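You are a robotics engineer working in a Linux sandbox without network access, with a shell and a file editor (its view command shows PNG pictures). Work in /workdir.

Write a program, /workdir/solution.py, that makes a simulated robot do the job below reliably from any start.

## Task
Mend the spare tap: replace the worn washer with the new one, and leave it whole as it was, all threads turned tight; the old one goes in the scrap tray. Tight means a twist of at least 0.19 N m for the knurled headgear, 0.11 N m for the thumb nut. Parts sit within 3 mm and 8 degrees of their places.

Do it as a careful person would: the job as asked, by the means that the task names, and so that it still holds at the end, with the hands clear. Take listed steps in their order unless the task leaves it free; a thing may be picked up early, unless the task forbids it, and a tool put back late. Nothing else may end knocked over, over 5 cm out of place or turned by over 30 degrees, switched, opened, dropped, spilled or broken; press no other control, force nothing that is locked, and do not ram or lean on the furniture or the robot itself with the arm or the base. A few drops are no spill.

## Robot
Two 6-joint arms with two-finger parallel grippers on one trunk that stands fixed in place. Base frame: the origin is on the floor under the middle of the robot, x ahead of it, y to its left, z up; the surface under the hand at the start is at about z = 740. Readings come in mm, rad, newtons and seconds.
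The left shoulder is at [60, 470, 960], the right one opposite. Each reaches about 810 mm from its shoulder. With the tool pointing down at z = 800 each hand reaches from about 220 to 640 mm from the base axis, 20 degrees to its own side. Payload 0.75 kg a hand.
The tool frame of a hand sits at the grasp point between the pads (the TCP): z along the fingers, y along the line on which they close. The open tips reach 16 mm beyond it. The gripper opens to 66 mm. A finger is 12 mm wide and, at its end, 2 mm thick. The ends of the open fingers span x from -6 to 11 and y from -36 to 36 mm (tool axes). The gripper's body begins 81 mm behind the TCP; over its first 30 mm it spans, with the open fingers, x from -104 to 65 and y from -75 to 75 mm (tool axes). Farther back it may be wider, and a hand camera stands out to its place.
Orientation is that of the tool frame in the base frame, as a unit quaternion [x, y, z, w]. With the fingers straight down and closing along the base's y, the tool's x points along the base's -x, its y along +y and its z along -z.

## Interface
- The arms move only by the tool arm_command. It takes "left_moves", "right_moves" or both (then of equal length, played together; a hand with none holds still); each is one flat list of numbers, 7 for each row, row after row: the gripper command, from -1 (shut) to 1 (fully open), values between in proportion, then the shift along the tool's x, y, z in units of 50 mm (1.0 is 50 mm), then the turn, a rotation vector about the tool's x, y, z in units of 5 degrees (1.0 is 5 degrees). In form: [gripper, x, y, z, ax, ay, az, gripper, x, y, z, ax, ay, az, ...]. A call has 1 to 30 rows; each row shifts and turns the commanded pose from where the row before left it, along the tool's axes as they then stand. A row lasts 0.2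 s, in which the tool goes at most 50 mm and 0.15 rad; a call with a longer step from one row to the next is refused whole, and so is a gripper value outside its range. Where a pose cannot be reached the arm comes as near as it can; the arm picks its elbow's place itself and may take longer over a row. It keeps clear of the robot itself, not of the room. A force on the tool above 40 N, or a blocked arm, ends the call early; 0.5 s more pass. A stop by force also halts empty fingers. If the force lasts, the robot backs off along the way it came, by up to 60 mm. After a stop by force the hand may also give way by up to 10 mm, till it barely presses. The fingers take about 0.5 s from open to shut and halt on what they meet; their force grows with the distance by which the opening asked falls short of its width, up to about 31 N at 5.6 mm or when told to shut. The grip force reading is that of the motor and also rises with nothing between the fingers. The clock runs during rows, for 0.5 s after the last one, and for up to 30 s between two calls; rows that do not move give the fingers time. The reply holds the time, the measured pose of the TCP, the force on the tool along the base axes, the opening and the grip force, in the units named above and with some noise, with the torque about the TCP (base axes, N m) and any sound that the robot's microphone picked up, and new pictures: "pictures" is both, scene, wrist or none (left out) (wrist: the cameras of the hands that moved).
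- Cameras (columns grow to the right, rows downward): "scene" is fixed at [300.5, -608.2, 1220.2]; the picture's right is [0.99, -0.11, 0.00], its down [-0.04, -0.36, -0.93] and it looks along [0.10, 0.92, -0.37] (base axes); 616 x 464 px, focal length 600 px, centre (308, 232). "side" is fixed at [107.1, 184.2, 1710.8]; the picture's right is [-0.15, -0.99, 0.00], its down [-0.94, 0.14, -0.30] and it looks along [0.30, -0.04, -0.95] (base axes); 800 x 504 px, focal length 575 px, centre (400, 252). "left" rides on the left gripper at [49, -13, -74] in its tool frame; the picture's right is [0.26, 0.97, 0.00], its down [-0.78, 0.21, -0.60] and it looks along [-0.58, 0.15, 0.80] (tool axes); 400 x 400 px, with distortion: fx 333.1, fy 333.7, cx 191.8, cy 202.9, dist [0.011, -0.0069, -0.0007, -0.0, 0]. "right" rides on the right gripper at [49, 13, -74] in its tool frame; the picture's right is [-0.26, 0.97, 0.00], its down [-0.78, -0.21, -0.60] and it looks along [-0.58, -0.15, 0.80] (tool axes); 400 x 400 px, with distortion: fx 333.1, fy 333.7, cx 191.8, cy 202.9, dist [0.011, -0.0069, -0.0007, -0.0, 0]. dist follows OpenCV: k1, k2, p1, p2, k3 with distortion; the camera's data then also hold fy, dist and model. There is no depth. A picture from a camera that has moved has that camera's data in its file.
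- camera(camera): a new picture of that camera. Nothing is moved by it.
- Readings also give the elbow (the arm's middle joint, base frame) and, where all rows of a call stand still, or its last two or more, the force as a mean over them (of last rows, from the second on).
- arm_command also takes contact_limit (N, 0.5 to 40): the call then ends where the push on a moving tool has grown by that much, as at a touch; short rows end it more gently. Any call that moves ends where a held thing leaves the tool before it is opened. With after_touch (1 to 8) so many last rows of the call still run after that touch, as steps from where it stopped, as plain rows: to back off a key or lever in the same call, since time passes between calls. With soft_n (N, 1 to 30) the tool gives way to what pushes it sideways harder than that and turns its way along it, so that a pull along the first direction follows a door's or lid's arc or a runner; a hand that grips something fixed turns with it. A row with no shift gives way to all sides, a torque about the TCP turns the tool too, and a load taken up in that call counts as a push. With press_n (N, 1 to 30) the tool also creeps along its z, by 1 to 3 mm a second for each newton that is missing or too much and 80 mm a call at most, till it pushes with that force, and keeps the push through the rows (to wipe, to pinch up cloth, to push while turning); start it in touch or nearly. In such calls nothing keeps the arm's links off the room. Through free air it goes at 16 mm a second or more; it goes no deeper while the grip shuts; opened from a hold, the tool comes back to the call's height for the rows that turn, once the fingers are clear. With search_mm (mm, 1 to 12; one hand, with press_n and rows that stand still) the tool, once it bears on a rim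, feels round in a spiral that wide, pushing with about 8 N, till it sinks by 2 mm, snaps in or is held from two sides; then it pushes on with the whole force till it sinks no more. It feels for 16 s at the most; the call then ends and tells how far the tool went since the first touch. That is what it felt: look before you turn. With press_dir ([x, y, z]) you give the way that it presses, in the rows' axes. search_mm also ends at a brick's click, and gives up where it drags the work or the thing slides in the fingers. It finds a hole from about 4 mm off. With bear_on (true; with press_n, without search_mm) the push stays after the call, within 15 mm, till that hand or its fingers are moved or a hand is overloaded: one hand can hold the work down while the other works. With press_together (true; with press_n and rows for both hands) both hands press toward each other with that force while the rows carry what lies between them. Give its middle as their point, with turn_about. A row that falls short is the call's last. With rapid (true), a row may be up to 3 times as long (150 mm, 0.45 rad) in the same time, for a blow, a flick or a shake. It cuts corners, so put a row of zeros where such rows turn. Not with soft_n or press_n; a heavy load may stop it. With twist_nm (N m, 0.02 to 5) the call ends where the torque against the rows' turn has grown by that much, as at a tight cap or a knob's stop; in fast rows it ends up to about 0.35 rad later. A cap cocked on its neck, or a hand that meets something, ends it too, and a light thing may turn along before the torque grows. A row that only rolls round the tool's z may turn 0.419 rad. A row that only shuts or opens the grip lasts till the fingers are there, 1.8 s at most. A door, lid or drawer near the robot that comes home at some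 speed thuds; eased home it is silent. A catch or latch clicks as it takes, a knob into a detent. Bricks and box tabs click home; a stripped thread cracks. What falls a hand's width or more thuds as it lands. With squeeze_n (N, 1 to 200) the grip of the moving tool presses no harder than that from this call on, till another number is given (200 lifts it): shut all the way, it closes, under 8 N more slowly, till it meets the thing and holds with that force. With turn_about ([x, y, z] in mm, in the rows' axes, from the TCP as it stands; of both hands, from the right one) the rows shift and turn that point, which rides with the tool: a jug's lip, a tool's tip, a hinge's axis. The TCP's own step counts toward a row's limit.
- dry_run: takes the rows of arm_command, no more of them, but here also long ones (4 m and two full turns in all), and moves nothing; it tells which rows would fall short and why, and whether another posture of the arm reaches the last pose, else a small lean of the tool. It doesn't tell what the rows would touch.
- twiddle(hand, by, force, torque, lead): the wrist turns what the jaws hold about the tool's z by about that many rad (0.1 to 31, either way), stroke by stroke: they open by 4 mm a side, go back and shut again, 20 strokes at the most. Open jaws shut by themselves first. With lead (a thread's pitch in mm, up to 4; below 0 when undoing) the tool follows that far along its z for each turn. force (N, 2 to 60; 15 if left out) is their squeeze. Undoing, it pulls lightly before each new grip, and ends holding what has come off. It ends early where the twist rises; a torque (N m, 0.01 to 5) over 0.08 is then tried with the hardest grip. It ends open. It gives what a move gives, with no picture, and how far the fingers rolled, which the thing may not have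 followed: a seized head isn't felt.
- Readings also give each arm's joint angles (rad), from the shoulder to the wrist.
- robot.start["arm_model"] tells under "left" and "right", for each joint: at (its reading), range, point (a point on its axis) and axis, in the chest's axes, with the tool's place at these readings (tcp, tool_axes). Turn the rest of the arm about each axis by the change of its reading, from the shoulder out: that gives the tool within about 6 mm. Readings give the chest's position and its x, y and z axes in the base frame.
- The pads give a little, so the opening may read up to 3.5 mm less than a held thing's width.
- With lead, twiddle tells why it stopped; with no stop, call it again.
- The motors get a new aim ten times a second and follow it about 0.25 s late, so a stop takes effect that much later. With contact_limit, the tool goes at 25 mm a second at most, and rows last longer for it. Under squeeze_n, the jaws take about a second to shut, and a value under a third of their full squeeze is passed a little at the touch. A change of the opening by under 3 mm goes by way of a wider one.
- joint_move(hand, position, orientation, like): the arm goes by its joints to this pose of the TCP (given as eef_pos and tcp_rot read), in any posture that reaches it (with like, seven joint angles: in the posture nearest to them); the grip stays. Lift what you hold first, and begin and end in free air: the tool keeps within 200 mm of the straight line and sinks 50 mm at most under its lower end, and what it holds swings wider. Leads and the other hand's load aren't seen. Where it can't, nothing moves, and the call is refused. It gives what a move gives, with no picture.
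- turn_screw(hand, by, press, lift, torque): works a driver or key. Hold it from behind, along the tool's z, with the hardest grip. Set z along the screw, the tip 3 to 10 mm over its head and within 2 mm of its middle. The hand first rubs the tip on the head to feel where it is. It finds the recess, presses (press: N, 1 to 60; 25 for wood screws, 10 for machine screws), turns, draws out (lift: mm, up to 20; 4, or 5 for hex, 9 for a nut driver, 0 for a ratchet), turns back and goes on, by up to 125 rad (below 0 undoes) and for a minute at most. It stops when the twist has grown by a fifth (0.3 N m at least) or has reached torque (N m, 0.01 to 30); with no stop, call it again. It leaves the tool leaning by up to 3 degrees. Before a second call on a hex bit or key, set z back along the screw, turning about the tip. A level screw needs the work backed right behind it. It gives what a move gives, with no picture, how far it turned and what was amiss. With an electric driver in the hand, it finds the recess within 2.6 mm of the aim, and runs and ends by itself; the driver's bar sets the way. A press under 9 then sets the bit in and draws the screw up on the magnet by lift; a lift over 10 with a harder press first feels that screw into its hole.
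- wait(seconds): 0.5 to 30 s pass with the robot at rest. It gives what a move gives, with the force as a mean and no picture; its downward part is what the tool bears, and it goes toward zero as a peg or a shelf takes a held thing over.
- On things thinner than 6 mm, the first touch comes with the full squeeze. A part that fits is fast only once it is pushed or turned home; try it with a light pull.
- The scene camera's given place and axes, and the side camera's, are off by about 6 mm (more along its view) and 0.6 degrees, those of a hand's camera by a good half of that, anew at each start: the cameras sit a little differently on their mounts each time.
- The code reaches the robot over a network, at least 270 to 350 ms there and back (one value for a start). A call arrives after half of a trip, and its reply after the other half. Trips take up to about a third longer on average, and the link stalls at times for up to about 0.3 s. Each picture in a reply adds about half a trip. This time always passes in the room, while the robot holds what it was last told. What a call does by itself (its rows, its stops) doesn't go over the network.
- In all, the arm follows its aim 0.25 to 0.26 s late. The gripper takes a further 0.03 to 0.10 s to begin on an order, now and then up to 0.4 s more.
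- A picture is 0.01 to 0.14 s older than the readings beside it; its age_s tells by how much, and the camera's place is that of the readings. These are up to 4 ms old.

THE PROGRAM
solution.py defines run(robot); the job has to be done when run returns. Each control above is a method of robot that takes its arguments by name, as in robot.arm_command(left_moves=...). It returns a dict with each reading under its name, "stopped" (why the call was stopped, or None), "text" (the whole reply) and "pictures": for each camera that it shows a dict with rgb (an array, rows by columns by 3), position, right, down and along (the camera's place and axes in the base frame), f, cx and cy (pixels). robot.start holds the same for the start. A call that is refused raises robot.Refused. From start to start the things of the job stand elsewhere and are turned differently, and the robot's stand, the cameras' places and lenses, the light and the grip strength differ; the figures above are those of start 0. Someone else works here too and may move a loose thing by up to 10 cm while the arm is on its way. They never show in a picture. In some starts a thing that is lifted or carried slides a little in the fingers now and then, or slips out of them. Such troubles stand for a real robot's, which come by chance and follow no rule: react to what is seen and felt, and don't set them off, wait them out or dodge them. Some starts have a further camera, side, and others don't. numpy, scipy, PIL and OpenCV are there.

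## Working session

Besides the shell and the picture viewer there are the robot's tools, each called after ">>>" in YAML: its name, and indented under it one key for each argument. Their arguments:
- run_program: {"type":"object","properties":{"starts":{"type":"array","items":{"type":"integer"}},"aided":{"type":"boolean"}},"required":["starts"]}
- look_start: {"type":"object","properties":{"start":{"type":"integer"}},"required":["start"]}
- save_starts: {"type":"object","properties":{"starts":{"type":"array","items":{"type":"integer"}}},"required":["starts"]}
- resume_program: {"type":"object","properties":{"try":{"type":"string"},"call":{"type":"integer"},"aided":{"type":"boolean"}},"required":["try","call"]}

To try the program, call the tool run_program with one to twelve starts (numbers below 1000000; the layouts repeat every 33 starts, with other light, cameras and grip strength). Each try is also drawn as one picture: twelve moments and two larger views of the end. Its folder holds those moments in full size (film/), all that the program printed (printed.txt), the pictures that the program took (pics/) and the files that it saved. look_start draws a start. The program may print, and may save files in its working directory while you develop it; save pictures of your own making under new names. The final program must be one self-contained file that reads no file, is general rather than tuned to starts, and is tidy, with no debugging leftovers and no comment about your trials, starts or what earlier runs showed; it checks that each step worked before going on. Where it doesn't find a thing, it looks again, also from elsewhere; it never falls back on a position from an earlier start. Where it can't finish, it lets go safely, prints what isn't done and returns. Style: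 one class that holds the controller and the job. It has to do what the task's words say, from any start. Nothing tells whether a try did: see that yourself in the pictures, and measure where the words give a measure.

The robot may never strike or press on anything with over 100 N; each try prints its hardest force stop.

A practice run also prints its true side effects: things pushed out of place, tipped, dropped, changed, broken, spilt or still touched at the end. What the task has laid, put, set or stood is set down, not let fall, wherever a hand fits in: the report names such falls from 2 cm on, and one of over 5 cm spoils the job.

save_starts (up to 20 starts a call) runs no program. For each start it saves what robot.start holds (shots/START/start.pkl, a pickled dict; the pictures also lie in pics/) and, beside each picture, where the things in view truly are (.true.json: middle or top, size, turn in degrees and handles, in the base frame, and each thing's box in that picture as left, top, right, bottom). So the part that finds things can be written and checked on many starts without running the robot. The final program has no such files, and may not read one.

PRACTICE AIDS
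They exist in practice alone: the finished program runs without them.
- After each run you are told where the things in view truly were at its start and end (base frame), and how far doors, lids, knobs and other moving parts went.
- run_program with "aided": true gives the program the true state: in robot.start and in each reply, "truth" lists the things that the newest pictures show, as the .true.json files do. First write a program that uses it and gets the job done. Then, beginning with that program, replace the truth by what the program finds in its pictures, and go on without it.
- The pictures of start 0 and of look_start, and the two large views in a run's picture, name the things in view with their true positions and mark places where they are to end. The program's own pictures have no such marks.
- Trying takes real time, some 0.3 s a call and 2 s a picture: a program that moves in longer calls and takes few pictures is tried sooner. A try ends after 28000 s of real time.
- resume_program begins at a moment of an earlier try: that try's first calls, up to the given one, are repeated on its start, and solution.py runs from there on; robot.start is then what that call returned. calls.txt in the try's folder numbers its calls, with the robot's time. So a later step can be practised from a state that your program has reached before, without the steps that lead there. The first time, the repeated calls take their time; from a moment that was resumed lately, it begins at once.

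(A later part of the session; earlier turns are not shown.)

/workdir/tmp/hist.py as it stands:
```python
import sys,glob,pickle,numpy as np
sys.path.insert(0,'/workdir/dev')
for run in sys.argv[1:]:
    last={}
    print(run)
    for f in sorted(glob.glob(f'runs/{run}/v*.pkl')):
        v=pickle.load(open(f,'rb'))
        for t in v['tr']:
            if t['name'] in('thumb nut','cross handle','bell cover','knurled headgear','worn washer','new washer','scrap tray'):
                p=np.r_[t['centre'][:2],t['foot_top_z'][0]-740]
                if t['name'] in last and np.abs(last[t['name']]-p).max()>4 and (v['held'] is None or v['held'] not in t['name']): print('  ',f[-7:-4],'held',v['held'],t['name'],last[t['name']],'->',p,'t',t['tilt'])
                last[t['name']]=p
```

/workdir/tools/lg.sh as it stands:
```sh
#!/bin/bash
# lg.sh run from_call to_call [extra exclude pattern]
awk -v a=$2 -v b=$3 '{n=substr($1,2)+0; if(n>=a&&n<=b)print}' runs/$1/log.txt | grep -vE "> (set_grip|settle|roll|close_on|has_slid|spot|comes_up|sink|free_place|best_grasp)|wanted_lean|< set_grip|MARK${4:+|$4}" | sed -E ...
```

```bash
cd /workdir; F="look_at_load|back_off|recover|> stand|> approach|> fetch|regrip|< roll|> stayed|< approach|draw_out"; n=$(grep -m1 "MARK put_on" runs/053_start72/log.txt | awk '{print $NF}'); tools/lg.sh 053_start72 $n $((n+42)) "$F" | cut -c1-140 | head -52; tools/lg.sh 053_start72 345 400 "$F|trim|move" | cut -c1-140 | head -30
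```

```text
229 look 27 tray [54.3 164.9] z0.0 y-88.0 t0
229 > put_on new washer
230 < best_grasp <[-111.08 -25.32 40.] y-55 l[0. 0.]> 
231 move [2.26 -2.07 1.39] <[-121.93 -11.01 111.61] y-55> j-0.03 F[-1.9 2.4 -0.9] Mz 0.12 w 66.1
232 move [0.29 -1.57 0.91] <[-119.97 -11.52 104.09] y-55> j-0.03 F[1.1 -1.1 -0.5] Mz -0.07 w 66.1
233 look 28 new washer [-111.6 -23.8] z0.0 y50.0 t0
233 < spot {pose=<[-112.53 -22.95 0.] y0 l[-0. 0.]> score=0.94} 
233 < stayed True 
235 move [-2.01 -1.44 1.5] <[-109.1 -23.59 59.5] y-55> j-0.03 F[0.8 -1.3 -0.6] Mz 0.03 w 30.1
236 trim [-0.74 0.1 1.54] <[-110.32 -25.07 59.46] y-55> j-0.04 F[2. -3. -1.] Mz 0.09 w 30.1
237 move [-0.56 -2.74 -0.02] <[-110.53 -22.3 40.02] y-55> j-0.03 F[-2. 1.8 -0.8] Mz 0.01 w 30.1
238 look 29 new washer [-111.6 -23.8] z0.0 y50.0 t0
239 trim [-0.8 -0.05 -0.1] <[-110.06 -24.58 40.1] y-55> j-0.05 F[-1.6 1.1 0.1] Mz 0.05 w 30.1
240 < close_on in_hand [3.48 -0.54 40.09] tilt [-0.36 -0.29] part <[-112.31 -22.64 -0.] y-0 l[-0. 0.]> w 10.5 
241 look 30 new washer [-111.6 -23.8] z0.0 y50.0 t1
242 move [-1.78 0.97 1.4] <[-108.31 -25.88 63.72] y-56> j-0.04 F[2.9 -5.9 -1.8] Mz 0.05 w 10.5
243 look 31 new washer [-109.6 -24.8] z22.0 y47.0 t0
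243 > offer new washer
244 move [1.16 -1.25 0.04] <[-109.36 -24.81 147.17] y-56> j-0.04 F[-1.6 1.6 -2.1] Mz 0.04 w 10.5
244 INJECT ('new washer', 'on', 0.5)
245 move [-0.2 -0.07 2.27] <[2.89 -1.31 144.95] y-44> j-0.04 F[5.94 -5.43 -0.01] Mz 0.01 w 10.5
246 move [1.33 -2.51 2.42] <[1.51 0.65 137.66] y-44> j-0.04 F[-4.3 5.4 -0.1] Mz -0.05 w 10.5
247 look 32 new washer [-1. 2.] z88.0 y59.0 t1
247 > recentre view32
247 < recentre tap [442.78 105.31]
247 > goes_on -0.76 [0. 0. 0.]
248 move [1.24 -0.6 1.25] <[1.48 -1.12 123.84] y-44> j-0.04 F[-1.6 1.5 -0.4] Mz 0.02 w 10.5
249 trim [-0.04 0.17 0.76] <[2.58 -1.72 124.36] y-44> j-0.04 F[1.1 -1.4 -0.2] Mz -0.01 w 10.5
250 trim [0.76 0.44 0.38] <[2.07 -2.11 120.71] y-44> j-0.04 F[-5.3 5.5 0.5] Mz -0.02 w 10.5
251 trim [0.98 0.71 1.38] <[1.97 -2.52 116.19] y-44> j-0.04 F[-3.2 2.4 -0.1] Mz 0.01 w 10.5
252 trim [-0.21 0.02 0.77] <[3.17 -2.01 113.3] y-44> j-0.04 F[3.3 -3.5 0.5] Mz -0.07 w 10.5
253 trim [0.72 0.13 -0.62] <[2.47 -2.21 111.17] y-44> j-0.04 F[-4.8 4.6 0.1] Mz 0.02 w 10.5
254 trim [-0.11 1.34 -1.11] <[3.25 -3.31 108.16] y-44> j-0.04 F[3.4 -2.8 -1.] Mz -0.04 w 10.5
255 trim [-0.31 1.54 -4.11] <[3.45 -3.51 107.66] y-44> j-0.04 F[-3.2 2.3 0.9] Mz -0.01 w 10.5
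256 trim [-0.24 1.22 -4.12] <[3.46 -3.41 107.66] y-44> j-0.04 F[-7.4 6.3 -0.1] Mz 0.03 w 10.5
257 trim [-0.38 1.35 -4.14] <[3.57 -3.61 107.67] y-44> j-0.04 F[-1.4 1.1 1.4] Mz 0.0 w 10.5
258 trim [-0.36 1. -4.04] <[3.67 -3.39 107.56] y-44> j-0.04 F[-3.5 2.2 0.9] Mz -0.01 w 10.5
258 < sink 14.54 
258 < goes_on False 
259 move [0.14 1.06 1.25] <[2.46 -2.65 116.63] y-44> j-0.04 F[6. -5.7 -0.6] Mz 0.04 w 10.5
260 move [-0.63 1.07 -2.06] <[3.08 -2.6 130.17] y-44> j-0.04 F[0.9 -0.4 0.6] Mz 0.02 w 10.5
261 > goes_on -0.76 [0.87 -0.83 0.]
262 trim [0.8 -0.75 1.94] <[2.88 -1.99 123.14] y-43> j-0.03 F[4.2 -3.8 -1.3] Mz -0.02 w 10.5
263 trim [0.05 0.19 -0.77] <[3.28 -2.72 125.88] y-44> j-0.03 F[0.2 0.2 0.7] Mz -0.01 w 10.5
264 trim [-0.48 0.39 -4.56] <[3.78 -2.81 125.67] y-44> j-0.04 F[-1.4 1.8 2.] Mz -0.04 w 10.5
265 trim [-0.35 0.18 -4.36] <[3.68 -2.71 125.47] y-44> j-0.04 F[-2.3 1.3 0.5] Mz -0.06 w 10.5
266 trim [0.59 -0.58 -0.67] <[2.99 -2.21 121.75] y-44> j-0.03 F[-3.9 3.5 0.1] Mz -0.02 w 10.5
267 trim [0.53 -0.58 -1.17] <[3.09 -2.32 118.75] y-44> j-0.03 F[-1.3 1.2 0.5] Mz -0.04 w 10.5
268 trim [-0.07 0.6 -2.24] <[3.67 -3.32 116.33] y-44> j-0.03 F[-2.8 3.3 -0.5] Mz -0.01 w 10.5
269 trim [0.46 -0.02 -1.54] <[3.27 -2.83 112.11] y-44> j-0.03 F[0.8 -1.1 0.3] Mz 0.0 w 10.5
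270 trim [0.13 -0.08 -1.85] <[3.57 -2.85 108.92] y-44> j-0.03 F[-2.4 3. 0.1] Mz 0.0 w 10.5
271 trim [-0.67 0.91 -4.64] <[4.36 -3.84 108.21] y-44> j-0.03 F[1. -0.1 3.8] Mz 0.02 w 10.5
345 X offer the new washer does not go on
345 X put_on the new washer does not go on
346 look 33 new washer [2. 0.] z80.0 y59.0 t2
347 look 34 new washer [2. 0.] z80.0 y59.0 t2
348 > put_on new washer
348 > set_aside
348 < free_place (array([325., 300., 740.]), np.float64(-0.5709514330601047)) 
348 > look_past [325. 300. 740.] -0.57
350 look 35 new washer [-198.5 150.8] z123.0 y68.0 t2
350 < look_past view35 
352 > let_down [325. 300. 740.] -0.57
358 < sink 11.32 
361 < best_grasp <[-113.06 192.36 40.] y-33 l[0. 0.]> 
365 look 36 new washer [-116.1 193.1] z0.0 y68.0 t0
365 < spot {pose=<[-114.83 194. 0.] y23 l[-0. 0.]> score=0.95} 
365 < stayed True 
369 look 37 new washer [-116.1 193.1] z0.0 y68.0 t0
371 < close_on in_hand [3.03 0.09 40.6] tilt [-0.12 -0.14] part <[-114.65 194.08 0.] y23 l[-0. 0.]> w 10.5 
372 look 38 new washer [-116.1 193.1] z0.0 y68.0 t0
374 look 39 new washer [-113.1 190.2] z26.0 y68.0 t1
374 > offer new washer
378 look 40 new washer [2. -1.] z101.0 y57.0 t0
378 > recentre view40
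378 < recentre tap [442.67 105.22]
378 > goes_on -0.76 [0. 0. 0.]
393 < sink 4.53 
393 < goes_on True 
395 > inspect new washer
398 look 41 new washer [-1. 1.] z58.0 y57.0 t0
398 > recentre view41
```

```bash
cd /workdir && F="trim|move|look_at_load|back_off|recover|> stand|> approach|> fetch|regrip|< roll|> stayed|< approach|draw_out|goes_on|sink"; python tmp/hist.py 053_start79 | grep -E "handle|nut"; tools/lg.sh 053_start79 385 720 "$F" | grep -E "square_yaw [0-9]|close_on|look .* handle|offer|spot|X put" | cut -c1-140 | head -40; grep -E "look [0-9]+ headgear" runs/053_start79/log.txt | tail -1
```

```text
   019 held None thumb nut [273. 194. 170.] -> [359. 229.   0.] t 0
   021 held None cross handle [270. 220. 183.] -> [359. 230.  16.] t 0
   030 held None cross handle [359. 230.  16.] -> [361. 231.   3.] t 51
   032 held worn washer cross handle [363. 233.   3.] -> [367. 236.  -4.] t 29
   065 held None cross handle [376. 291. 164.] -> [369. 219.  -5.] t 29
   088 held None cross handle [270. 196. 166.] -> [361. 221.  16.] t 0
   096 held None cross handle [438. 100. 170.] -> [436. 100. 124.] t 0
   102 held None thumb nut [436. 101. 166.] -> [436. 100. 137.] t 0
400 look 53 handle [-65.9 137.5] z-4.0 y-33.0 t29
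404 look 54 handle [-65.9 137.5] z-4.0 y-33.0 t29
408 look 55 handle [-65.9 137.5] z-4.0 y-33.0 t29
408 < square_yaw 0.08 
413 look 56 handle [-65.9 137.5] z-4.0 y-33.0 t29
413 < spot {pose=<[-71.27 140.37 16.5] y57 l[-0. 0.]> score=0.62} 
417 look 57 handle [-65.9 137.5] z-4.0 y-33.0 t29
417 < spot {pose=<[-67.2 139.17 16.5] y61 l[-0. 0.]> score=0.83} 
421 look 58 handle [-65.9 137.5] z-4.0 y-33.0 t29
426 < close_on in_hand [3.12 -1.82 4.25] tilt [0.23 0.18] part <[-66.97 140.3 16.5] y63 l[0. -0.]> w 58.2 
427 look 59 handle [-65.9 137.5] z-4.0 y-33.0 t29
429 look 60 handle [-64.9 136.5] z21.0 y-33.0 t29
429 > offer handle
433 look 61 handle [0.9 -3.] z144.0 y-2.0 t29
503 X offer the handle does not go on
503 X put_on the handle does not go on
504 look 62 handle [1. -2.] z137.0 y-1.0 t28
505 look 63 handle [1. -2.] z137.0 y-1.0 t28
508 look 64 nut [-76.1 128.8] z0.0 y-56.0 t0 | handle [-55.6 192.3] z164.0 y29.0 t29
508 < spot {pose=<[-77.23 127.63 -0.] y0 l[0. -0.]> score=0.86} 
531 < square_yaw 0.08 
536 look 68 handle [-64.3 120.5] z-5.0 y41.0 t29
536 < spot {pose=<[-62.5 123.75 -0.] y27 l[-0. -0.]> score=0.59} 
540 look 69 handle [-64.3 120.5] z-5.0 y41.0 t29
540 < spot {pose=<[-65.14 119.87 -0.] y36 l[0. -0.]> score=0.65} 
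542 look 70 handle [-64.3 120.5] z-5.0 y41.0 t29
542 < spot {pose=<[-67.34 116.01 -0.] y40 l[0. 0.]> score=0.70} 
544 look 71 handle [-64.3 120.5] z-5.0 y41.0 t29
544 < spot {pose=<[-62.12 123.57 -0.] y35 l[0. -0.]> score=0.50} 
546 look 72 handle [-64.3 120.5] z-5.0 y41.0 t29
546 < spot {pose=<[-425.57 -93.47 -740.] y-0 l[0. 0.]> score=0.00} 
548 look 73 handle [-64.3 120.5] z-5.0 y41.0 t29
548 < spot {pose=<[-69.22 112.01 -0.] y44 l[0. -0.]> score=0.62} 
550 look 74 handle [-64.3 120.5] z-5.0 y41.0 t29
550 < spot {pose=<[-62.34 116.96 -0.] y43 l[0. -0.]> score=0.54} 
552 look 75 handle [-64.3 120.5] z-5.0 y41.0 t29
552 < spot {pose=<[-64.1 113.8 -0.] y42 l[0. 0.]> score=0.62} 
554 look 76 handle [-64.3 120.5] z-5.0 y41.0 t29
554 < spot {pose=<[-425.57 -93.47 -740.] y-0 l[0. 0.]> score=0.00} 
556 look 77 handle [-64.3 120.5] z-5.0 y41.0 t29
[361 788s]        · look 46 headgear [0. 0.] z70.0 y-84.0 t0
```

```bash
cd /workdir; ls; cat tools/build.sh; wc -l dev/*.py; cat solution.py
```

```text
dev
pics
runs
shots
solution.py
start0
tmp
tools
#!/bin/bash
# assembles the self-contained solution
cd /workdir
{ cat dev/geo.py; printf '\n\n# ---- what things look like\n\n'; sed '1,3d' dev/see.py; printf '\n\n# ---- the robot and the job\n\n'; sed '1,3d' dev/job.py; } > solution.py
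python -c "import ast;ast.parse(open('/workdir/solution.py').read())" && wc -l solution.py
    78 dev/ba.py
    49 dev/base.py
   410 dev/core.py
   410 dev/core_old.py
    72 dev/dbg.py
   112 dev/dbg2.py
    25 dev/dbg3.py
    21 dev/exp_grip.py
   126 dev/geo.py
   927 dev/job.py
    22 dev/kin.py
   413 dev/see.py
    37 dev/vis.py
  2702 total
import sys; sys.path.insert(0,'/workdir/dev')
import dbg3
def run(robot):
    dbg3.run(robot,{70:('nut','moved','handle',(20,50,0)),71:('nut','moved','handle',(0,-60,0)),126:('tray','moved','worn washer',(-20,280,0)),
      72:('new washer','on',0.5),73:('new washer','on',0.3),74:('nut','off',0.6),76:('bell','on',0.3),78:('handle','on',0.3),79:('worn washer','off',0.4),80:('nut','on',0.3)})
```

```bash
cd /workdir; cat dev/geo.py
```

```text
"""Mends the spare tap: strips it, swaps the washer and builds it up again, with the left hand and its camera.

Lengths are in mm and angles in rad. Poses are 4 x 4 matrices, in the base frame unless said otherwise.
"""
from contextlib import suppress
from functools import partial
from types import SimpleNamespace

import cv2
import numpy as np
from scipy import ndimage
from scipy.optimize import least_squares
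from scipy.spatial.transform import Rotation

BENCH = 740.0
UP = np.array([0.0, 0.0, 1.0])
OPEN = 66.0
FINGERTIP = 16.0
STROKE = np.radians(300)
STEEPEST = np.radians(44)  # the lean at which the gripper's body still clears the bench
SWEEPS = ((390, 400), (300, 340), (430, 355))  # the camera's distance from the shoulder and its height, when searching

MOVING = [0, 1, 3, 4, 5, 6]  # the readings of the six joints that move
FINE = [1, 3, 4, 5]  # shoulder and wrist: enough for small corrections, and free of the elbow's stick-slip
SAG = np.array([0, -7, 2.5, 8, -4, -3]) / 1000  # the middle of the band within which a joint trails its aim
STICK = np.array([4, 13, 8.5, 1, 1, 4]) / 1000  # half that band for a joint at rest
SLIDE = np.array([3.5, 10, 6, 1, 1, 4]) / 1000  # and for one that moves


def part(seat, hold, ahead, width, opening, entry, thread=None):
    """seat, entry: the height of its foot on the tap, and where it first meets the tap on its way down;
    hold, ahead: where the TCP stands above and behind its foot; width, opening: of the fingers on it and around it."""
    return SimpleNamespace(seat=seat, hold=hold, ahead=ahead, width=width, opening=opening, entry=entry, thread=thread)


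def threaded(pitch, length, tight, lowest):
    """tight: the twist that is asked for, in N m; lowest: the TCP's height at which the turning fingers clear the tap."""
    return SimpleNamespace(pitch=pitch, length=length, tight=tight, lowest=lowest)


PARTS = {
    "nut": part(136.5, 17, 0.5, 21.8, 36, 146, threaded(1, 6.5, 0.11, 155.5)),
    "handle": part(124, 3, 3, 58, 66, 146),
    "bell": part(78, 20, 2, 47.3, 66, 106),
    "headgear": part(70, 22, 0.5, 37.2, 52, 97, threaded(2, 6, 0.19, 98)),
    "worn washer": part(58, 40, 2.5, 10.5, 30, 78),
    "new washer": part(58, 40, 2.5, 10.5, 30, 78),
}


class Setback(Exception):
    """A step did not work."""


# ---- geometry

def turn(vector):
    return cv2.Rodrigues(np.asarray(vector, float))[0]


def turn_of(matrix):
    return Rotation.from_matrix(matrix).as_rotvec()


def frame(position=(0, 0, 0), axes=np.eye(3)):
    pose = np.eye(4)
    pose[:3, :3], pose[:3, 3] = axes, position
    return pose


def carry(pose, points):
    return np.asarray(points, float) @ pose[:3, :3].T + pose[:3, 3]


def nudged(pose, step):
    return frame(pose[:3, 3] + step[:3], turn(step[3:]) @ pose[:3, :3])


def gap(pose, other):
    return np.r_[pose[:3, 3] - other[:3, 3], turn_of(pose[:3, :3] @ other[:3, :3].T)]


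def alike(pose, other):
    return (abs(gap(pose, other)) < [8, 8, 8, 0.6, 0.6, 0.6]).all()


def square(axes):
    u, _, vt = np.linalg.svd(np.array(axes, float).T)
    return u @ vt


def upright(position, yaw=0.0):
    return frame(position, turn(UP * yaw))


def downward(position, yaw):
    return upright(position, yaw) @ np.diag([-1.0, 1.0, -1.0, 1.0])


def yaw_of(pose):
    return np.arctan2(-pose[0, 1], pose[1, 1])


def lean_of(pose):
    """How far a pose's z axis is from pointing straight down."""
    return np.arccos(np.clip(-pose[2, 2], -1, 1))


def lying(pose):
    return pose[2, 2] < 0.5


def raised(pose, height):
    return frame(UP * height) @ pose


def at_height(pose, height):
    return raised(pose, BENCH + height - pose[2, 3])


def apart(point, other):
    return np.linalg.norm((point - other)[..., :2], axis=-1)


def wrap(angle, period=2 * np.pi):
    return (angle + period / 2) % period - period / 2
```

```bash
cd /workdir; cat dev/see.py
```

```text
from geo import *


def lathe(*profile):
    """Points of a convex turned body, given as (radius, height) pairs."""
    angles = np.arange(48) * np.pi / 24
    return np.vstack([np.c_[r * np.cos(angles), r * np.sin(angles), np.full(48, z)] for r, z in profile])


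def block(xs, ys, zs, rounding=None):
    corners = np.array(np.meshgrid(xs, ys, zs), float).reshape(3, -1).T
    return corners if rounding is None else (corners[:, None] + rounding[::3]).reshape(-1, 3)


def ball(radius):
    return lathe(*[(radius * np.cos(a), radius * np.sin(a)) for a in np.linspace(-1.4, 1.4, 7)])


def cross(base):
    arm = block((10, 26.3), (-1.9, 1.9), (base + 4.1, base + 7.9), ball(3.7))
    arms = [("red", arm @ turn(UP * k * np.pi / 2)) for k in range(4)]
    return [("red", lathe((11.5, base), (11.5, base + 12.4)))] + arms


def washer(colour, foot):
    return [(colour, lathe((12.6, 6), (12.6, 8))), (foot, lathe((12.5, 0), (12.5, 6))),
            (colour, lathe((5.6, 8), (5.6, 38), (4.6, 39)))]


# A shape is a list of convex pieces, each with its colour (None: any), standing on z = 0.
SHAPES = {
    "nut": [("brass", lathe((11.4, 0), (11.4, 14), (7, 16))), ("blue", lathe((6.05, 16.5)))],
    "handle": cross(0) + [(None, block((-4.9, 4.9), (-4.9, 4.9), (12.5,)))],
    "bell": [("pale", lathe((17, 36.3), (13, 39), (7, 40))), ("dull", lathe((7, 40.1))),
             (None, lathe((24, 0), (24, 24), (21, 33), (17, 36.3)))],
    "headgear": [("brass", lathe((19.2, 8), (19.2, 22))), ("brass", lathe((13, 0), (13, 8))),
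                 ("brass", lathe((12, 22), (12, 35), (9, 38))), ("brass", lathe((6, 38), (6, 54))),
                 ("brass", block((-4, 4), (-4, 4), (54, 66))), ("brass", lathe((2.9, 66), (2.9, 75), (2, 76)))],
    "worn washer": washer("green", None),
    "new washer": washer("brass", None),
    "tray": [("dark", block((-32, 32), (-49.5, 49.5), (0, 26), lathe((10, 0))))],
    "body": [("blue", block((-30, 95), (-45, 45), (0, 5))), ("blue", block((18, 42), (-67, 67), (0, 3))),
             (None, lathe((20, 5), (25, 72), (25, 78))), (None, lathe((27, 5), (18, 66)) + [62, 0, 0]),
             (None, block((0, 62), (-18, 18), (25, 70))), ("brass", block((-55, -25), (-4, 4), (50, 58))),
             (None, block((-75, -20), (-11, 11), (25, 60)))],
}
SHAPES["spindle"] = SHAPES["headgear"][:2:-1]
SHAPES["tap"] = SHAPES["body"] + cross(124) + [(None, lathe((24, 78), (24, 112))), (None, lathe((12, 137), (12, 153)))]
TIPPED = {"worn washer": [1.8], "new washer": [1.8], "headgear": [1.88], "nut": [np.pi / 2, np.pi]}  # tilts after a fall
SQUARE_TURNS = np.radians(np.arange(0, 90, 1.5))
WOOD = np.array([143, 119, 93], np.float32)  # pictures are balanced so that the bench has this colour
NOTHING = SimpleNamespace(pose=np.eye(4), score=0.0)


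def height_of(name):
    return max(points[:, 2].max() for _, points in SHAPES[name])


def radius_of(name):
    return max(np.hypot(points[:, 0], points[:, 1]).max() for _, points in SHAPES[name])


def resting(name, tilt):
    """The pose of a part that is tilted by a rotation vector and has its lowest point at z = 0."""
    axes = turn(tilt)
    return frame(-UP * min((points @ axes[2]).min() for _, points in SHAPES[name]), axes)


def rests(name, fallen=False):
    """The ways in which a thing may rest: for each way a list of poses, turned about the vertical."""
    yaws = np.radians(np.arange(0, {"handle": 90, "tray": 180, "tap": 360}.get(name, 1), 15))
    levels = [BENCH] + [BENCH + height_of("nut")] * (name == "handle")
    ways = [[upright(UP * level, yaw) for yaw in yaws] for level in levels]
    for tilt in TIPPED.get(name, []) * fallen:
        pose = resting(name, [0, tilt, 0])
        ways.append([upright(UP * BENCH, np.radians(yaw)) @ pose for yaw in range(180, 540, 15 if shows_turn(name, pose) else 360)])
    return ways


def shows_turn(name, pose):
    return name in ("tray", "handle") or abs(pose[2, 2]) < 0.5


def level_doubt(shift, spin):
    """The doubt of a pose that can only shift along the bench and turn on it."""
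    return np.r_[shift, shift, 1e-3, 1e-5, 1e-5, max(spin, 1e-5)]


def ramp(values, low, high):
    return np.clip((values - low) / (high - low), 0, 1)


def wood_colour(views):
    """The bench's colour: that of the warm part of pictures whose rest is mostly grey."""
    pixels = np.vstack([view.raw.reshape(-1, 3) for view in views])
    warmth = np.log((pixels[:, 0] + 6) / (pixels[:, 2] + 6))
    return np.median(pixels[warmth > np.percentile(warmth, [20, 90]).mean()], axis=0)


def balanced(raw, wood):
    """A picture freed of the camera's brightness and colour cast."""
    ratios = np.log((raw + 6) / (wood + 6))
    wooden = (np.ptp(ratios, axis=-1) < 0.15) & (abs(ratios[..., 1]) < 0.6)
    return raw * (WOOD / (np.median(raw[wooden], axis=0) if wooden.sum() > 500 else wood))


def colour_maps(view):
    """How much each pixel looks like each material."""
    r, light, b = np.log((view.smooth + 6) / (WOOD + 6)).transpose(2, 0, 1)
    warm, yellow = r - light, light - b
    red, blue = ramp(warm, 0.3, 0.6), ramp(-yellow, 0.26, 0.42)
    grey = ramp(-yellow - warm, 0.12, 0.24) * (1 - blue)
    pale = grey * ramp(light, -0.6, -0.3)
    glare = ramp(np.maximum(view.raw, view.smooth)[..., 1], 215, 240) * ramp(light, 0.3, 0.45)
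    glare *= np.maximum(ramp(yellow, -0.14, -0.08), ramp(cv2.blur(pale, (61, 61)), 0.25, 0.15))
    green, near = view.smooth[..., 1], np.ones((7, 7))
    halo = cv2.dilate(1 - pale, near) * ramp((cv2.erode(green, near) + cv2.dilate(green, near)) / 2 - green, -15, 15)
    return {"red": red, "blue": blue, "green": ramp(-warm, 0.24, 0.4) * ramp(yellow, -0.25, -0.15),
            "brass": np.maximum(ramp(yellow, 0.06, 0.26) * (1 - red) * ramp(warm, -0.3, -0.2), glare),
            "pale": pale, "dull": np.maximum(1 - pale, halo), "dark": grey * ramp(-light, -0.1, 0.1),
            "wood": ramp(-abs(yellow) - abs(warm), -0.2, -0.14) * ramp(light, -0.8, -0.6)}


def make_view(picture):
    return SimpleNamespace(
        raw=cv2.GaussianBlur(np.asarray(picture["rgb"], np.float32), (0, 0), 0.7),
        given=frame(picture["position"], square([picture[k] for k in ("right", "down", "along")])),
        focal=np.array([picture["f"], picture.get("fy", picture["f"])]),
        centre=np.array([picture["cx"], picture["cy"]]), dist=np.array(picture.get("dist", np.zeros(5)), float))


def finger_depths(view, camera, width):
    """For each pixel, the depth at which a finger blocks the sight; camera is in the tool's frame."""
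    pixels = np.indices(view.smooth.shape[:2])[::-1].transpose(1, 2, 0)
    rays = np.dstack([(pixels - view.centre) / view.focal, np.ones(pixels.shape[:2])]) @ camera[:3, :3].T
    depths = np.full(pixels.shape[:2], np.inf)
    for side in (-1, 1):
        faces = np.array([[0, -side, -0.09], [0, side, 0.42], [-1, 0, 0.34], [1, 0, 0.24], [0, 0, 1]])
        limits = np.array([-1.2 - width / 2, 9.2 + width / 2, 7.5, 12.8, 16])
        slopes = rays @ faces.T
        crossings = (limits - faces @ camera[:3, 3]) / np.where(slopes == 0, 1e-9, slopes)
        near, far = np.where(slopes < 0, crossings, 0).max(-1), np.where(slopes < 0, np.inf, crossings).min(-1)
        depths = np.minimum(depths, np.where(near < far, near, np.inf))
    return depths


def project(view, points, camera=None):
    camera = view.pose if camera is None else camera
    local = (np.asarray(points, float) - camera[:3, 3]) @ camera[:3, :3]
    depth = np.maximum(local[..., 2], 1.0)
    x, y = np.clip(local[..., 0] / depth, -2, 2), np.clip(local[..., 1] / depth, -2, 2)
    k1, k2, p1, p2, k3 = view.dist
    r = x * x + y * y
    gain = 1 + r * (k1 + r * (k2 + r * k3))
    bent = [x * gain + 2 * p1 * x * y + p2 * (r + 2 * x * x), y * gain + p1 * (r + 2 * y * y) + 2 * p2 * x * y]
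    return np.stack(bent, -1) * view.focal + view.centre


def on_level(view, pixel, height):
    flat = cv2.undistortPoints(((np.asarray(pixel, float) - view.centre) / view.focal).reshape(1, 1, 2), np.eye(3), view.dist)
    ray = view.pose[:3, :3] @ np.r_[flat.ravel(), 1]
    return view.pose[:3, 3] + ray * (height - view.pose[2, 3]) / min(ray[2], -0.05)


def depth_of(points, camera):
    return (points - camera[:3, 3]) @ camera[:3, 2]


def sample(image, pixels, order=1):
    return ndimage.map_coordinates(image, [pixels[..., 1], pixels[..., 0]], order=order, mode="nearest")


def inside(view, pixels):
    return ((pixels > 3) & (pixels < np.array(view.smooth.shape[1::-1]) - 4)).all(-1)


def unblocked(view, camera, points, tangents):
    shown = sample(view.blocked, project(view, points, camera), 0) > depth_of(points, camera)
    return points[shown], tangents[shown]


def find_edges(view, camera, points, tangents, reach, signal, inner, outer, channels=None):
    """Looks across an outline (inside on the tangent's left) for a drop in signal from an inner to an outer area.
    The edge is then put where the channels (or else the signal) change fastest."""
    pixels = project(view, points, camera)
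    along = project(view, points + 0.1 * tangents, camera) - pixels
    normals = along[:, ::-1] * [-1, 1] / (np.linalg.norm(along, axis=1, keepdims=True) + 1e-9)
    steps = np.arange(-reach - 3, reach + 3.01, 0.5)
    track = pixels[:, None] + normals[:, None] * steps[:, None]
    values = sample(signal, track)
    drop = np.roll(values, 2, 1) - np.roll(values, -2, 1)
    valid = (np.roll(sample(inner, track), 5, 1) > 0.5) & (np.roll(sample(outer, track), -5, 1) > 0.5)
    valid &= inside(view, track) & (drop >= np.roll(drop, 1, 1)) & (drop >= np.roll(drop, -1, 1))
    valid[:, :6] = valid[:, -6:] = False
    best = np.where(valid, drop * (1 - 0.4 * abs(steps) / reach), 0).argmax(1)
    rows = np.arange(len(best))
    found = valid[rows, best] & (drop[rows, best] > 0.04)
    change = sum(np.gradient(sample(channel, track), axis=1) ** 2 for channel in channels or [signal])
    best = (change * (abs(np.arange(len(steps)) - best[:, None]) <= 3)).argmax(1).clip(1, len(steps) - 2)
    before, peak, after = (change[rows, best + i] for i in (-1, 0, 1))
    shift = steps[best] + 0.25 * np.clip((before - after) / (before - 2 * peak + after - 1e-9), -1, 1)
    return np.c_[points, pixels + normals * shift[:, None], normals][found & (peak >= before) & (peak >= after)]


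def misfit(view, camera, edges):
    return ((project(view, edges[:, :3], camera) - edges[:, 3:5]) * edges[:, 5:]).sum(1)


def line(start, end, count, trim=0.08):
    start, end = np.array(start, float), np.array(end, float)
    points = start + (end - start) * np.linspace(trim, 1 - trim, count)[:, None]
    return points, np.tile((end - start) / np.linalg.norm(end - start), (count, 1))


def ring(centre, radius):
    spokes = lathe((1, 0))[::3]
    return np.array(centre) + radius * spokes, np.cross(UP, spokes)


def outline(pieces):
    return [np.vstack(column) for column in zip(*pieces)]


def plate_edges(view, camera, reach):
    """Edges of the blue base plate, its lugs, its screws and the nut's blue dot; camera is in the tap's frame."""
    sides = []
    for x0, x1, y0, y1, top, skip in ((-30, 95, -44.9, 44.9, 5, None), (18, 42, 45, 67, 3.1, 0), (18, 42, -67, -45, 3.1, 2)):
        corners = np.array([[x0, y0], [x1, y0], [x1, y1], [x0, y1], [x0, y0]], float)
        for i in set(range(4)) - {skip}:
            a, b = corners[i:i + 2]
            height = 1.9 if (camera[:2, 3] - a) @ [b[1] - a[1], a[0] - b[0]] > 0 else top
            sides.append(line([*a, height], [*b, height], int(np.linalg.norm(b - a) / 3.3)))
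    red, blueness = view.smooth[..., 0] / 255, (view.smooth[..., 2] - view.smooth[..., 0]) / 255
    blue, wood = view.maps["blue"], view.maps["wood"]
    sides, screws, dot = (unblocked(view, camera, *outline(pieces)) for pieces in (
        sides, [ring((30, y, 6.4), 4.45) for y in (-57, 57)], [ring((0, 0, 153), 6)]))
    return np.vstack([find_edges(view, camera, *sides, reach, blueness, blue, wood),
                      find_edges(view, camera, *screws, reach, red, red + 0.15, blue),
                      find_edges(view, camera, *dot, reach, blueness, blue, 1 - blue)])


def finger_edges(view, camera, reach):
    pieces = []
    for side in (-1, 1):
        path = np.array([[12.5, 10.4, -4.7], [8.45, 2, 15.3], [8.45, 0, 15.3], [-1.5, 0, 15.3], [-8.3, 1.8, -4.7]])
        path[:, 1] = side * (path[:, 1] + view.width / 2)
        pieces += [line(*path[i:i + 2][::side], 10, 0.15) for i in (0, 2, 3)]
    light = view.smooth.max(-1) / 255
    return find_edges(view, camera, *outline(pieces), reach, -light, 0.775 - light, light + 0.165)


def draw(view, camera, shape):
    """Which piece of a shape shows at each pixel (-1: none), and the corners of each piece's outline."""
    labels, hulls = np.full(view.smooth.shape[:2], -1, np.int16), {}
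    offsets = [points.mean(0) - camera[:3, 3] for _, points in shape]
    for index in np.argsort([-abs(offset[2]) - 0.01 * np.linalg.norm(offset) for offset in offsets]):
        points = shape[index][1]
        pixels = project(view, points, camera)
        hull = cv2.convexHull(pixels.astype(np.float32), clockwise=True, returnPoints=False).ravel()
        cv2.fillConvexPoly(labels, np.rint(pixels[hull] * 16).astype(np.int32), int(index), shift=4)
        hulls[index] = points[hull]
    return labels, hulls


def shape_edges(view, camera, reach, shape):
    """The edges found where a shape's pieces border on another colour.
    Seen from the side, shiny round parts fade into the bench, so that only their hue tells where they end."""
    channels = cv2.split(view.smooth) if camera[2, 3] > 0.45 * np.linalg.norm(camera[:3, 3]) else None
    labels, hulls = draw(view, camera, shape)
    names = np.array([name or "any" for name, _ in shape] + ["around"])
    spacing = 2.5 * depth_of(np.zeros(3), camera) / view.focal[0]
    edges = [np.zeros((0, 7))]
    for index, hull in hulls.items():
        name = names[index]
        if name == "any":
            continue
        loop = np.vstack([hull, hull[:1]])
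        way = np.r_[0, np.linalg.norm(np.diff(loop, axis=0), axis=1).cumsum()]
        marks = np.arange(0, way[-1], spacing)
        points, ahead = (np.transpose([np.interp(marks + on, way, column, period=way[-1]) for column in loop.T]) for on in (0, 0.2))
        pixels = project(view, points, camera)
        along = project(view, ahead, camera) - pixels
        across = 2 * along[:, ::-1] * [-1, 1] / (np.linalg.norm(along, axis=1, keepdims=True) + 1e-9)
        beyond = names[sample(labels, pixels + across, 0)]
        shown = (sample(labels, pixels - across, 0) == index) & (beyond != name) & (beyond != "any")
        shown &= (beyond == "around") | (index > 0)
        colour = view.maps[name]
        edges.append(find_edges(view, camera, *unblocked(view, camera, points[shown], (ahead - points)[shown] * 5), reach,
                                colour, colour, 1 - colour, channels))
    return np.vstack(edges)


def stencil(view, camera, shape):
    """The areas (colour, mask) that a shape would show, and the band around it."""
    labels = draw(view, camera, shape)[0]
    names = np.array([name or "any" for name, _ in shape] + ["around"])
    areas = [(name, (names == name)[labels]) for name in sorted(set(names) - {"any", "around"})]
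    areas = [(name, area) for name, area in areas if name == shape[0][0] or area.sum() > 12]
    away = cv2.distanceTransform((labels < 0).astype(np.uint8), cv2.DIST_L2, 3)
    return areas, (away > 1) & (away < 2.5 + 3 * view.focal[0] / max(depth_of(np.zeros(3), camera), 50))


def likeness(view, camera, shape):
    """From 0 to 1: how well the picture agrees with a shape; camera is in the shape's frame."""
    areas, band = stencil(view, camera, shape)
    middle = shape[0][1].mean(0)
    clear = view.blocked > depth_of(middle, camera) + 10
    if not inside(view, project(view, middle, camera)) or not (band & clear).any():
        return 0.0
    shares = [view.maps[name][area & clear].sum() / max((area & clear).sum(), 0.5 * area.sum(), 1) for name, area in areas]
    framed = inside(view, project(view, np.vstack([points for _, points in shape]), camera)).mean()
    return float(np.prod(shares) ** (1 / len(shares)) * (1 - view.maps[shape[0][0]][band & clear].mean()) * framed ** 0.5)


def fit_pose(view, guess, doubt, measure, reaches, camera_of=lambda pose: pose, noise=0.33):
    """Moves a pose, by about doubt at most, until a known outline lies on the edges in a picture."""
    x = np.zeros(6)
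    for reach in reaches:
        edges = measure(view, camera_of(nudged(guess, x * doubt)), reach)
        if len(edges) < 8:
            return None

        def residuals(x):
            return np.r_[misfit(view, camera_of(nudged(guess, x * doubt)), edges) * 2 / reach / noise, x]
        x = least_squares(residuals, x, loss="soft_l1", max_nfev=20).x
    pose = nudged(guess, x * doubt)
    errors = misfit(view, camera_of(pose), edges)
    good = abs(errors) < 2.5 * noise
    return SimpleNamespace(pose=pose, edges=edges[good], errors=errors[good], count=good.sum(), share=good.mean())


def weighed(view, fit, scatter):
    """A fitted camera pose, freed of its first guess, and a matrix that turns a departure from it into deviations."""
    steps = np.r_[0.01, 0.01, 0.01, 1e-4, 1e-4, 1e-4]
    slopes = np.array([misfit(view, nudged(fit.pose, step), fit.edges) - fit.errors for step in np.diag(steps)]).T / steps / 0.3
    information = slopes.T @ slopes + np.diag(1e-4 / scatter ** 2)
    weight = np.linalg.inv(np.linalg.inv(information) + np.diag(scatter ** 2))
    return nudged(fit.pose, -np.linalg.solve(information, slopes.T @ fit.errors / 0.3)), np.linalg.cholesky((weight + weight.T) / 2).T


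def fit_shape(view, shape, guess, doubt, camera, reaches):
    """The fitted pose of a shape, given in the same frame as the camera, with its likeness."""
    def camera_of(pose):
        return np.linalg.inv(pose) @ camera
    fit = fit_pose(view, guess, doubt, partial(shape_edges, shape=shape), reaches, camera_of, 0.8)
    pose = fit.pose if fit else guess
    return SimpleNamespace(pose=pose, score=likeness(view, camera_of(pose), shape) if fit else 0.0, fit=fit)


def slide(view, shape, pose):
    """Shifts a shape along the bench to where its colours match best nearby."""
    areas, band = stencil(view, np.linalg.inv(pose) @ view.pose, shape)
    left, top, width, height = cv2.boundingRect(band.astype(np.uint8))
    if not width:
        return 0.0, pose
    margin = min(width, height) // 3 + 4
    layers = [(name, area / max(area.sum(), 1) / len(areas)) for name, area in areas] + [(shape[0][0], band / -band.sum())]
    response = 0
    for name, weights in layers:
        colour = np.pad(np.where(np.isinf(view.blocked), view.maps[name], 0.3), margin, constant_values=0.3)
        response = response + cv2.matchTemplate(
            colour[top:top + height + 2 * margin, left:left + width + 2 * margin].astype(np.float32),
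            weights[top:top + height, left:left + width].astype(np.float32), cv2.TM_CCORR)
    _, score, _, corner = cv2.minMaxLoc(response)
    middle = carry(pose, shape[0][1].mean(0))
    return score, frame(on_level(view, project(view, middle) + corner - margin, middle[2]) - middle) @ pose


def locate(view, shape, rests):
    """The likely poses, best first, of a shape that rests in one of the given ways."""
    name, points = shape[0]
    middle = carry(rests[0], points.mean(0))
    size = 0.25 * np.ptp(points, axis=0).max() * view.focal[0] / (view.pose[2, 3] - middle[2])
    colour = view.maps[name] * np.isinf(view.blocked).astype(np.float32)
    heat = cv2.GaussianBlur(colour, (0, 0), size) - 0.7 * cv2.GaussianBlur(colour, (0, 0), 3 * size)
    peaks = np.argwhere((heat == ndimage.maximum_filter(heat, int(3 * size) + 1)) & (heat > 0.13))
    found = []
    for pixel in sorted(peaks, key=lambda peak: -heat[tuple(peak)])[:10]:
        spot = on_level(view, pixel[::-1], middle[2])
        starts = [frame((spot - carry(rest, points.mean(0))) * [1, 1, 0]) @ rest for rest in rests]
        score, pose = max((slide(view, shape, start) for start in starts), key=lambda result: result[0])
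        if score > 0.25:
            doubt = level_doubt(5, 0.15 * (len(rests) > 1))
            found.append(fit_shape(view, shape, slide(view, shape, pose)[1], doubt, view.pose, (6, 3, 2)))
    return sorted(found, key=lambda sighting: -sighting.score)


def screen(view, shape, pose):
    """Counts what lies behind a known thing, and the thing itself, as hidden."""
    covered = cv2.dilate((draw(view, np.linalg.inv(pose) @ view.pose, shape)[0] >= 0).astype(np.uint8), np.ones((7, 7)))
    view.blocked = np.where(covered, 0, view.blocked)


def square_scores(view, foot):
    """How well the edges of the spindle's square show at each of SQUARE_TURNS, for a headgear standing at foot."""
    camera = frame(-foot) @ view.pose
    scores, light = [], np.log(view.smooth.sum(-1) + 30)
    for angle in SQUARE_TURNS:
        corners = np.array([[4, 4, 0], [-4, 4, 0], [-4, -4, 0], [4, -4, 0]]) @ turn(-UP * angle)
        facing = [(camera[:3, 3] - (a + b) / 2) @ (a + b) > 0 for a, b in zip(corners, np.roll(corners, -1, 0))]
        pieces = []
        for i, (a, b) in enumerate(zip(corners, np.roll(corners, -1, 0))):
            pieces += [line(a + UP * z, b + UP * z, 10, 0.1) for z in (54, 65.7) if facing[i]]
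            pieces += [line(a + UP * 54, a + UP * 66, 10, 0.1)] * int(facing[i] or facing[i - 1])
        points, tangents = outline(pieces)
        pixels = project(view, points, camera)
        along = project(view, points + 0.1 * tangents, camera) - pixels
        normals = along[:, ::-1] * [-1, 1] / np.linalg.norm(along, axis=1, keepdims=True)
        track = sample(light, pixels[:, None] + normals[:, None] * np.arange(-3, 3.1, 0.5)[:, None])
        steps = np.clip(track[:, 3:] - track[:, :-3], -0.25, 0.25).reshape(len(pieces), 10, -1)
        lengths = np.linalg.norm(along, axis=1).reshape(-1, 10).mean(1)
        scores.append(np.average(abs(steps.mean(1)).max(1), weights=lengths))
    return np.array(scores)
```

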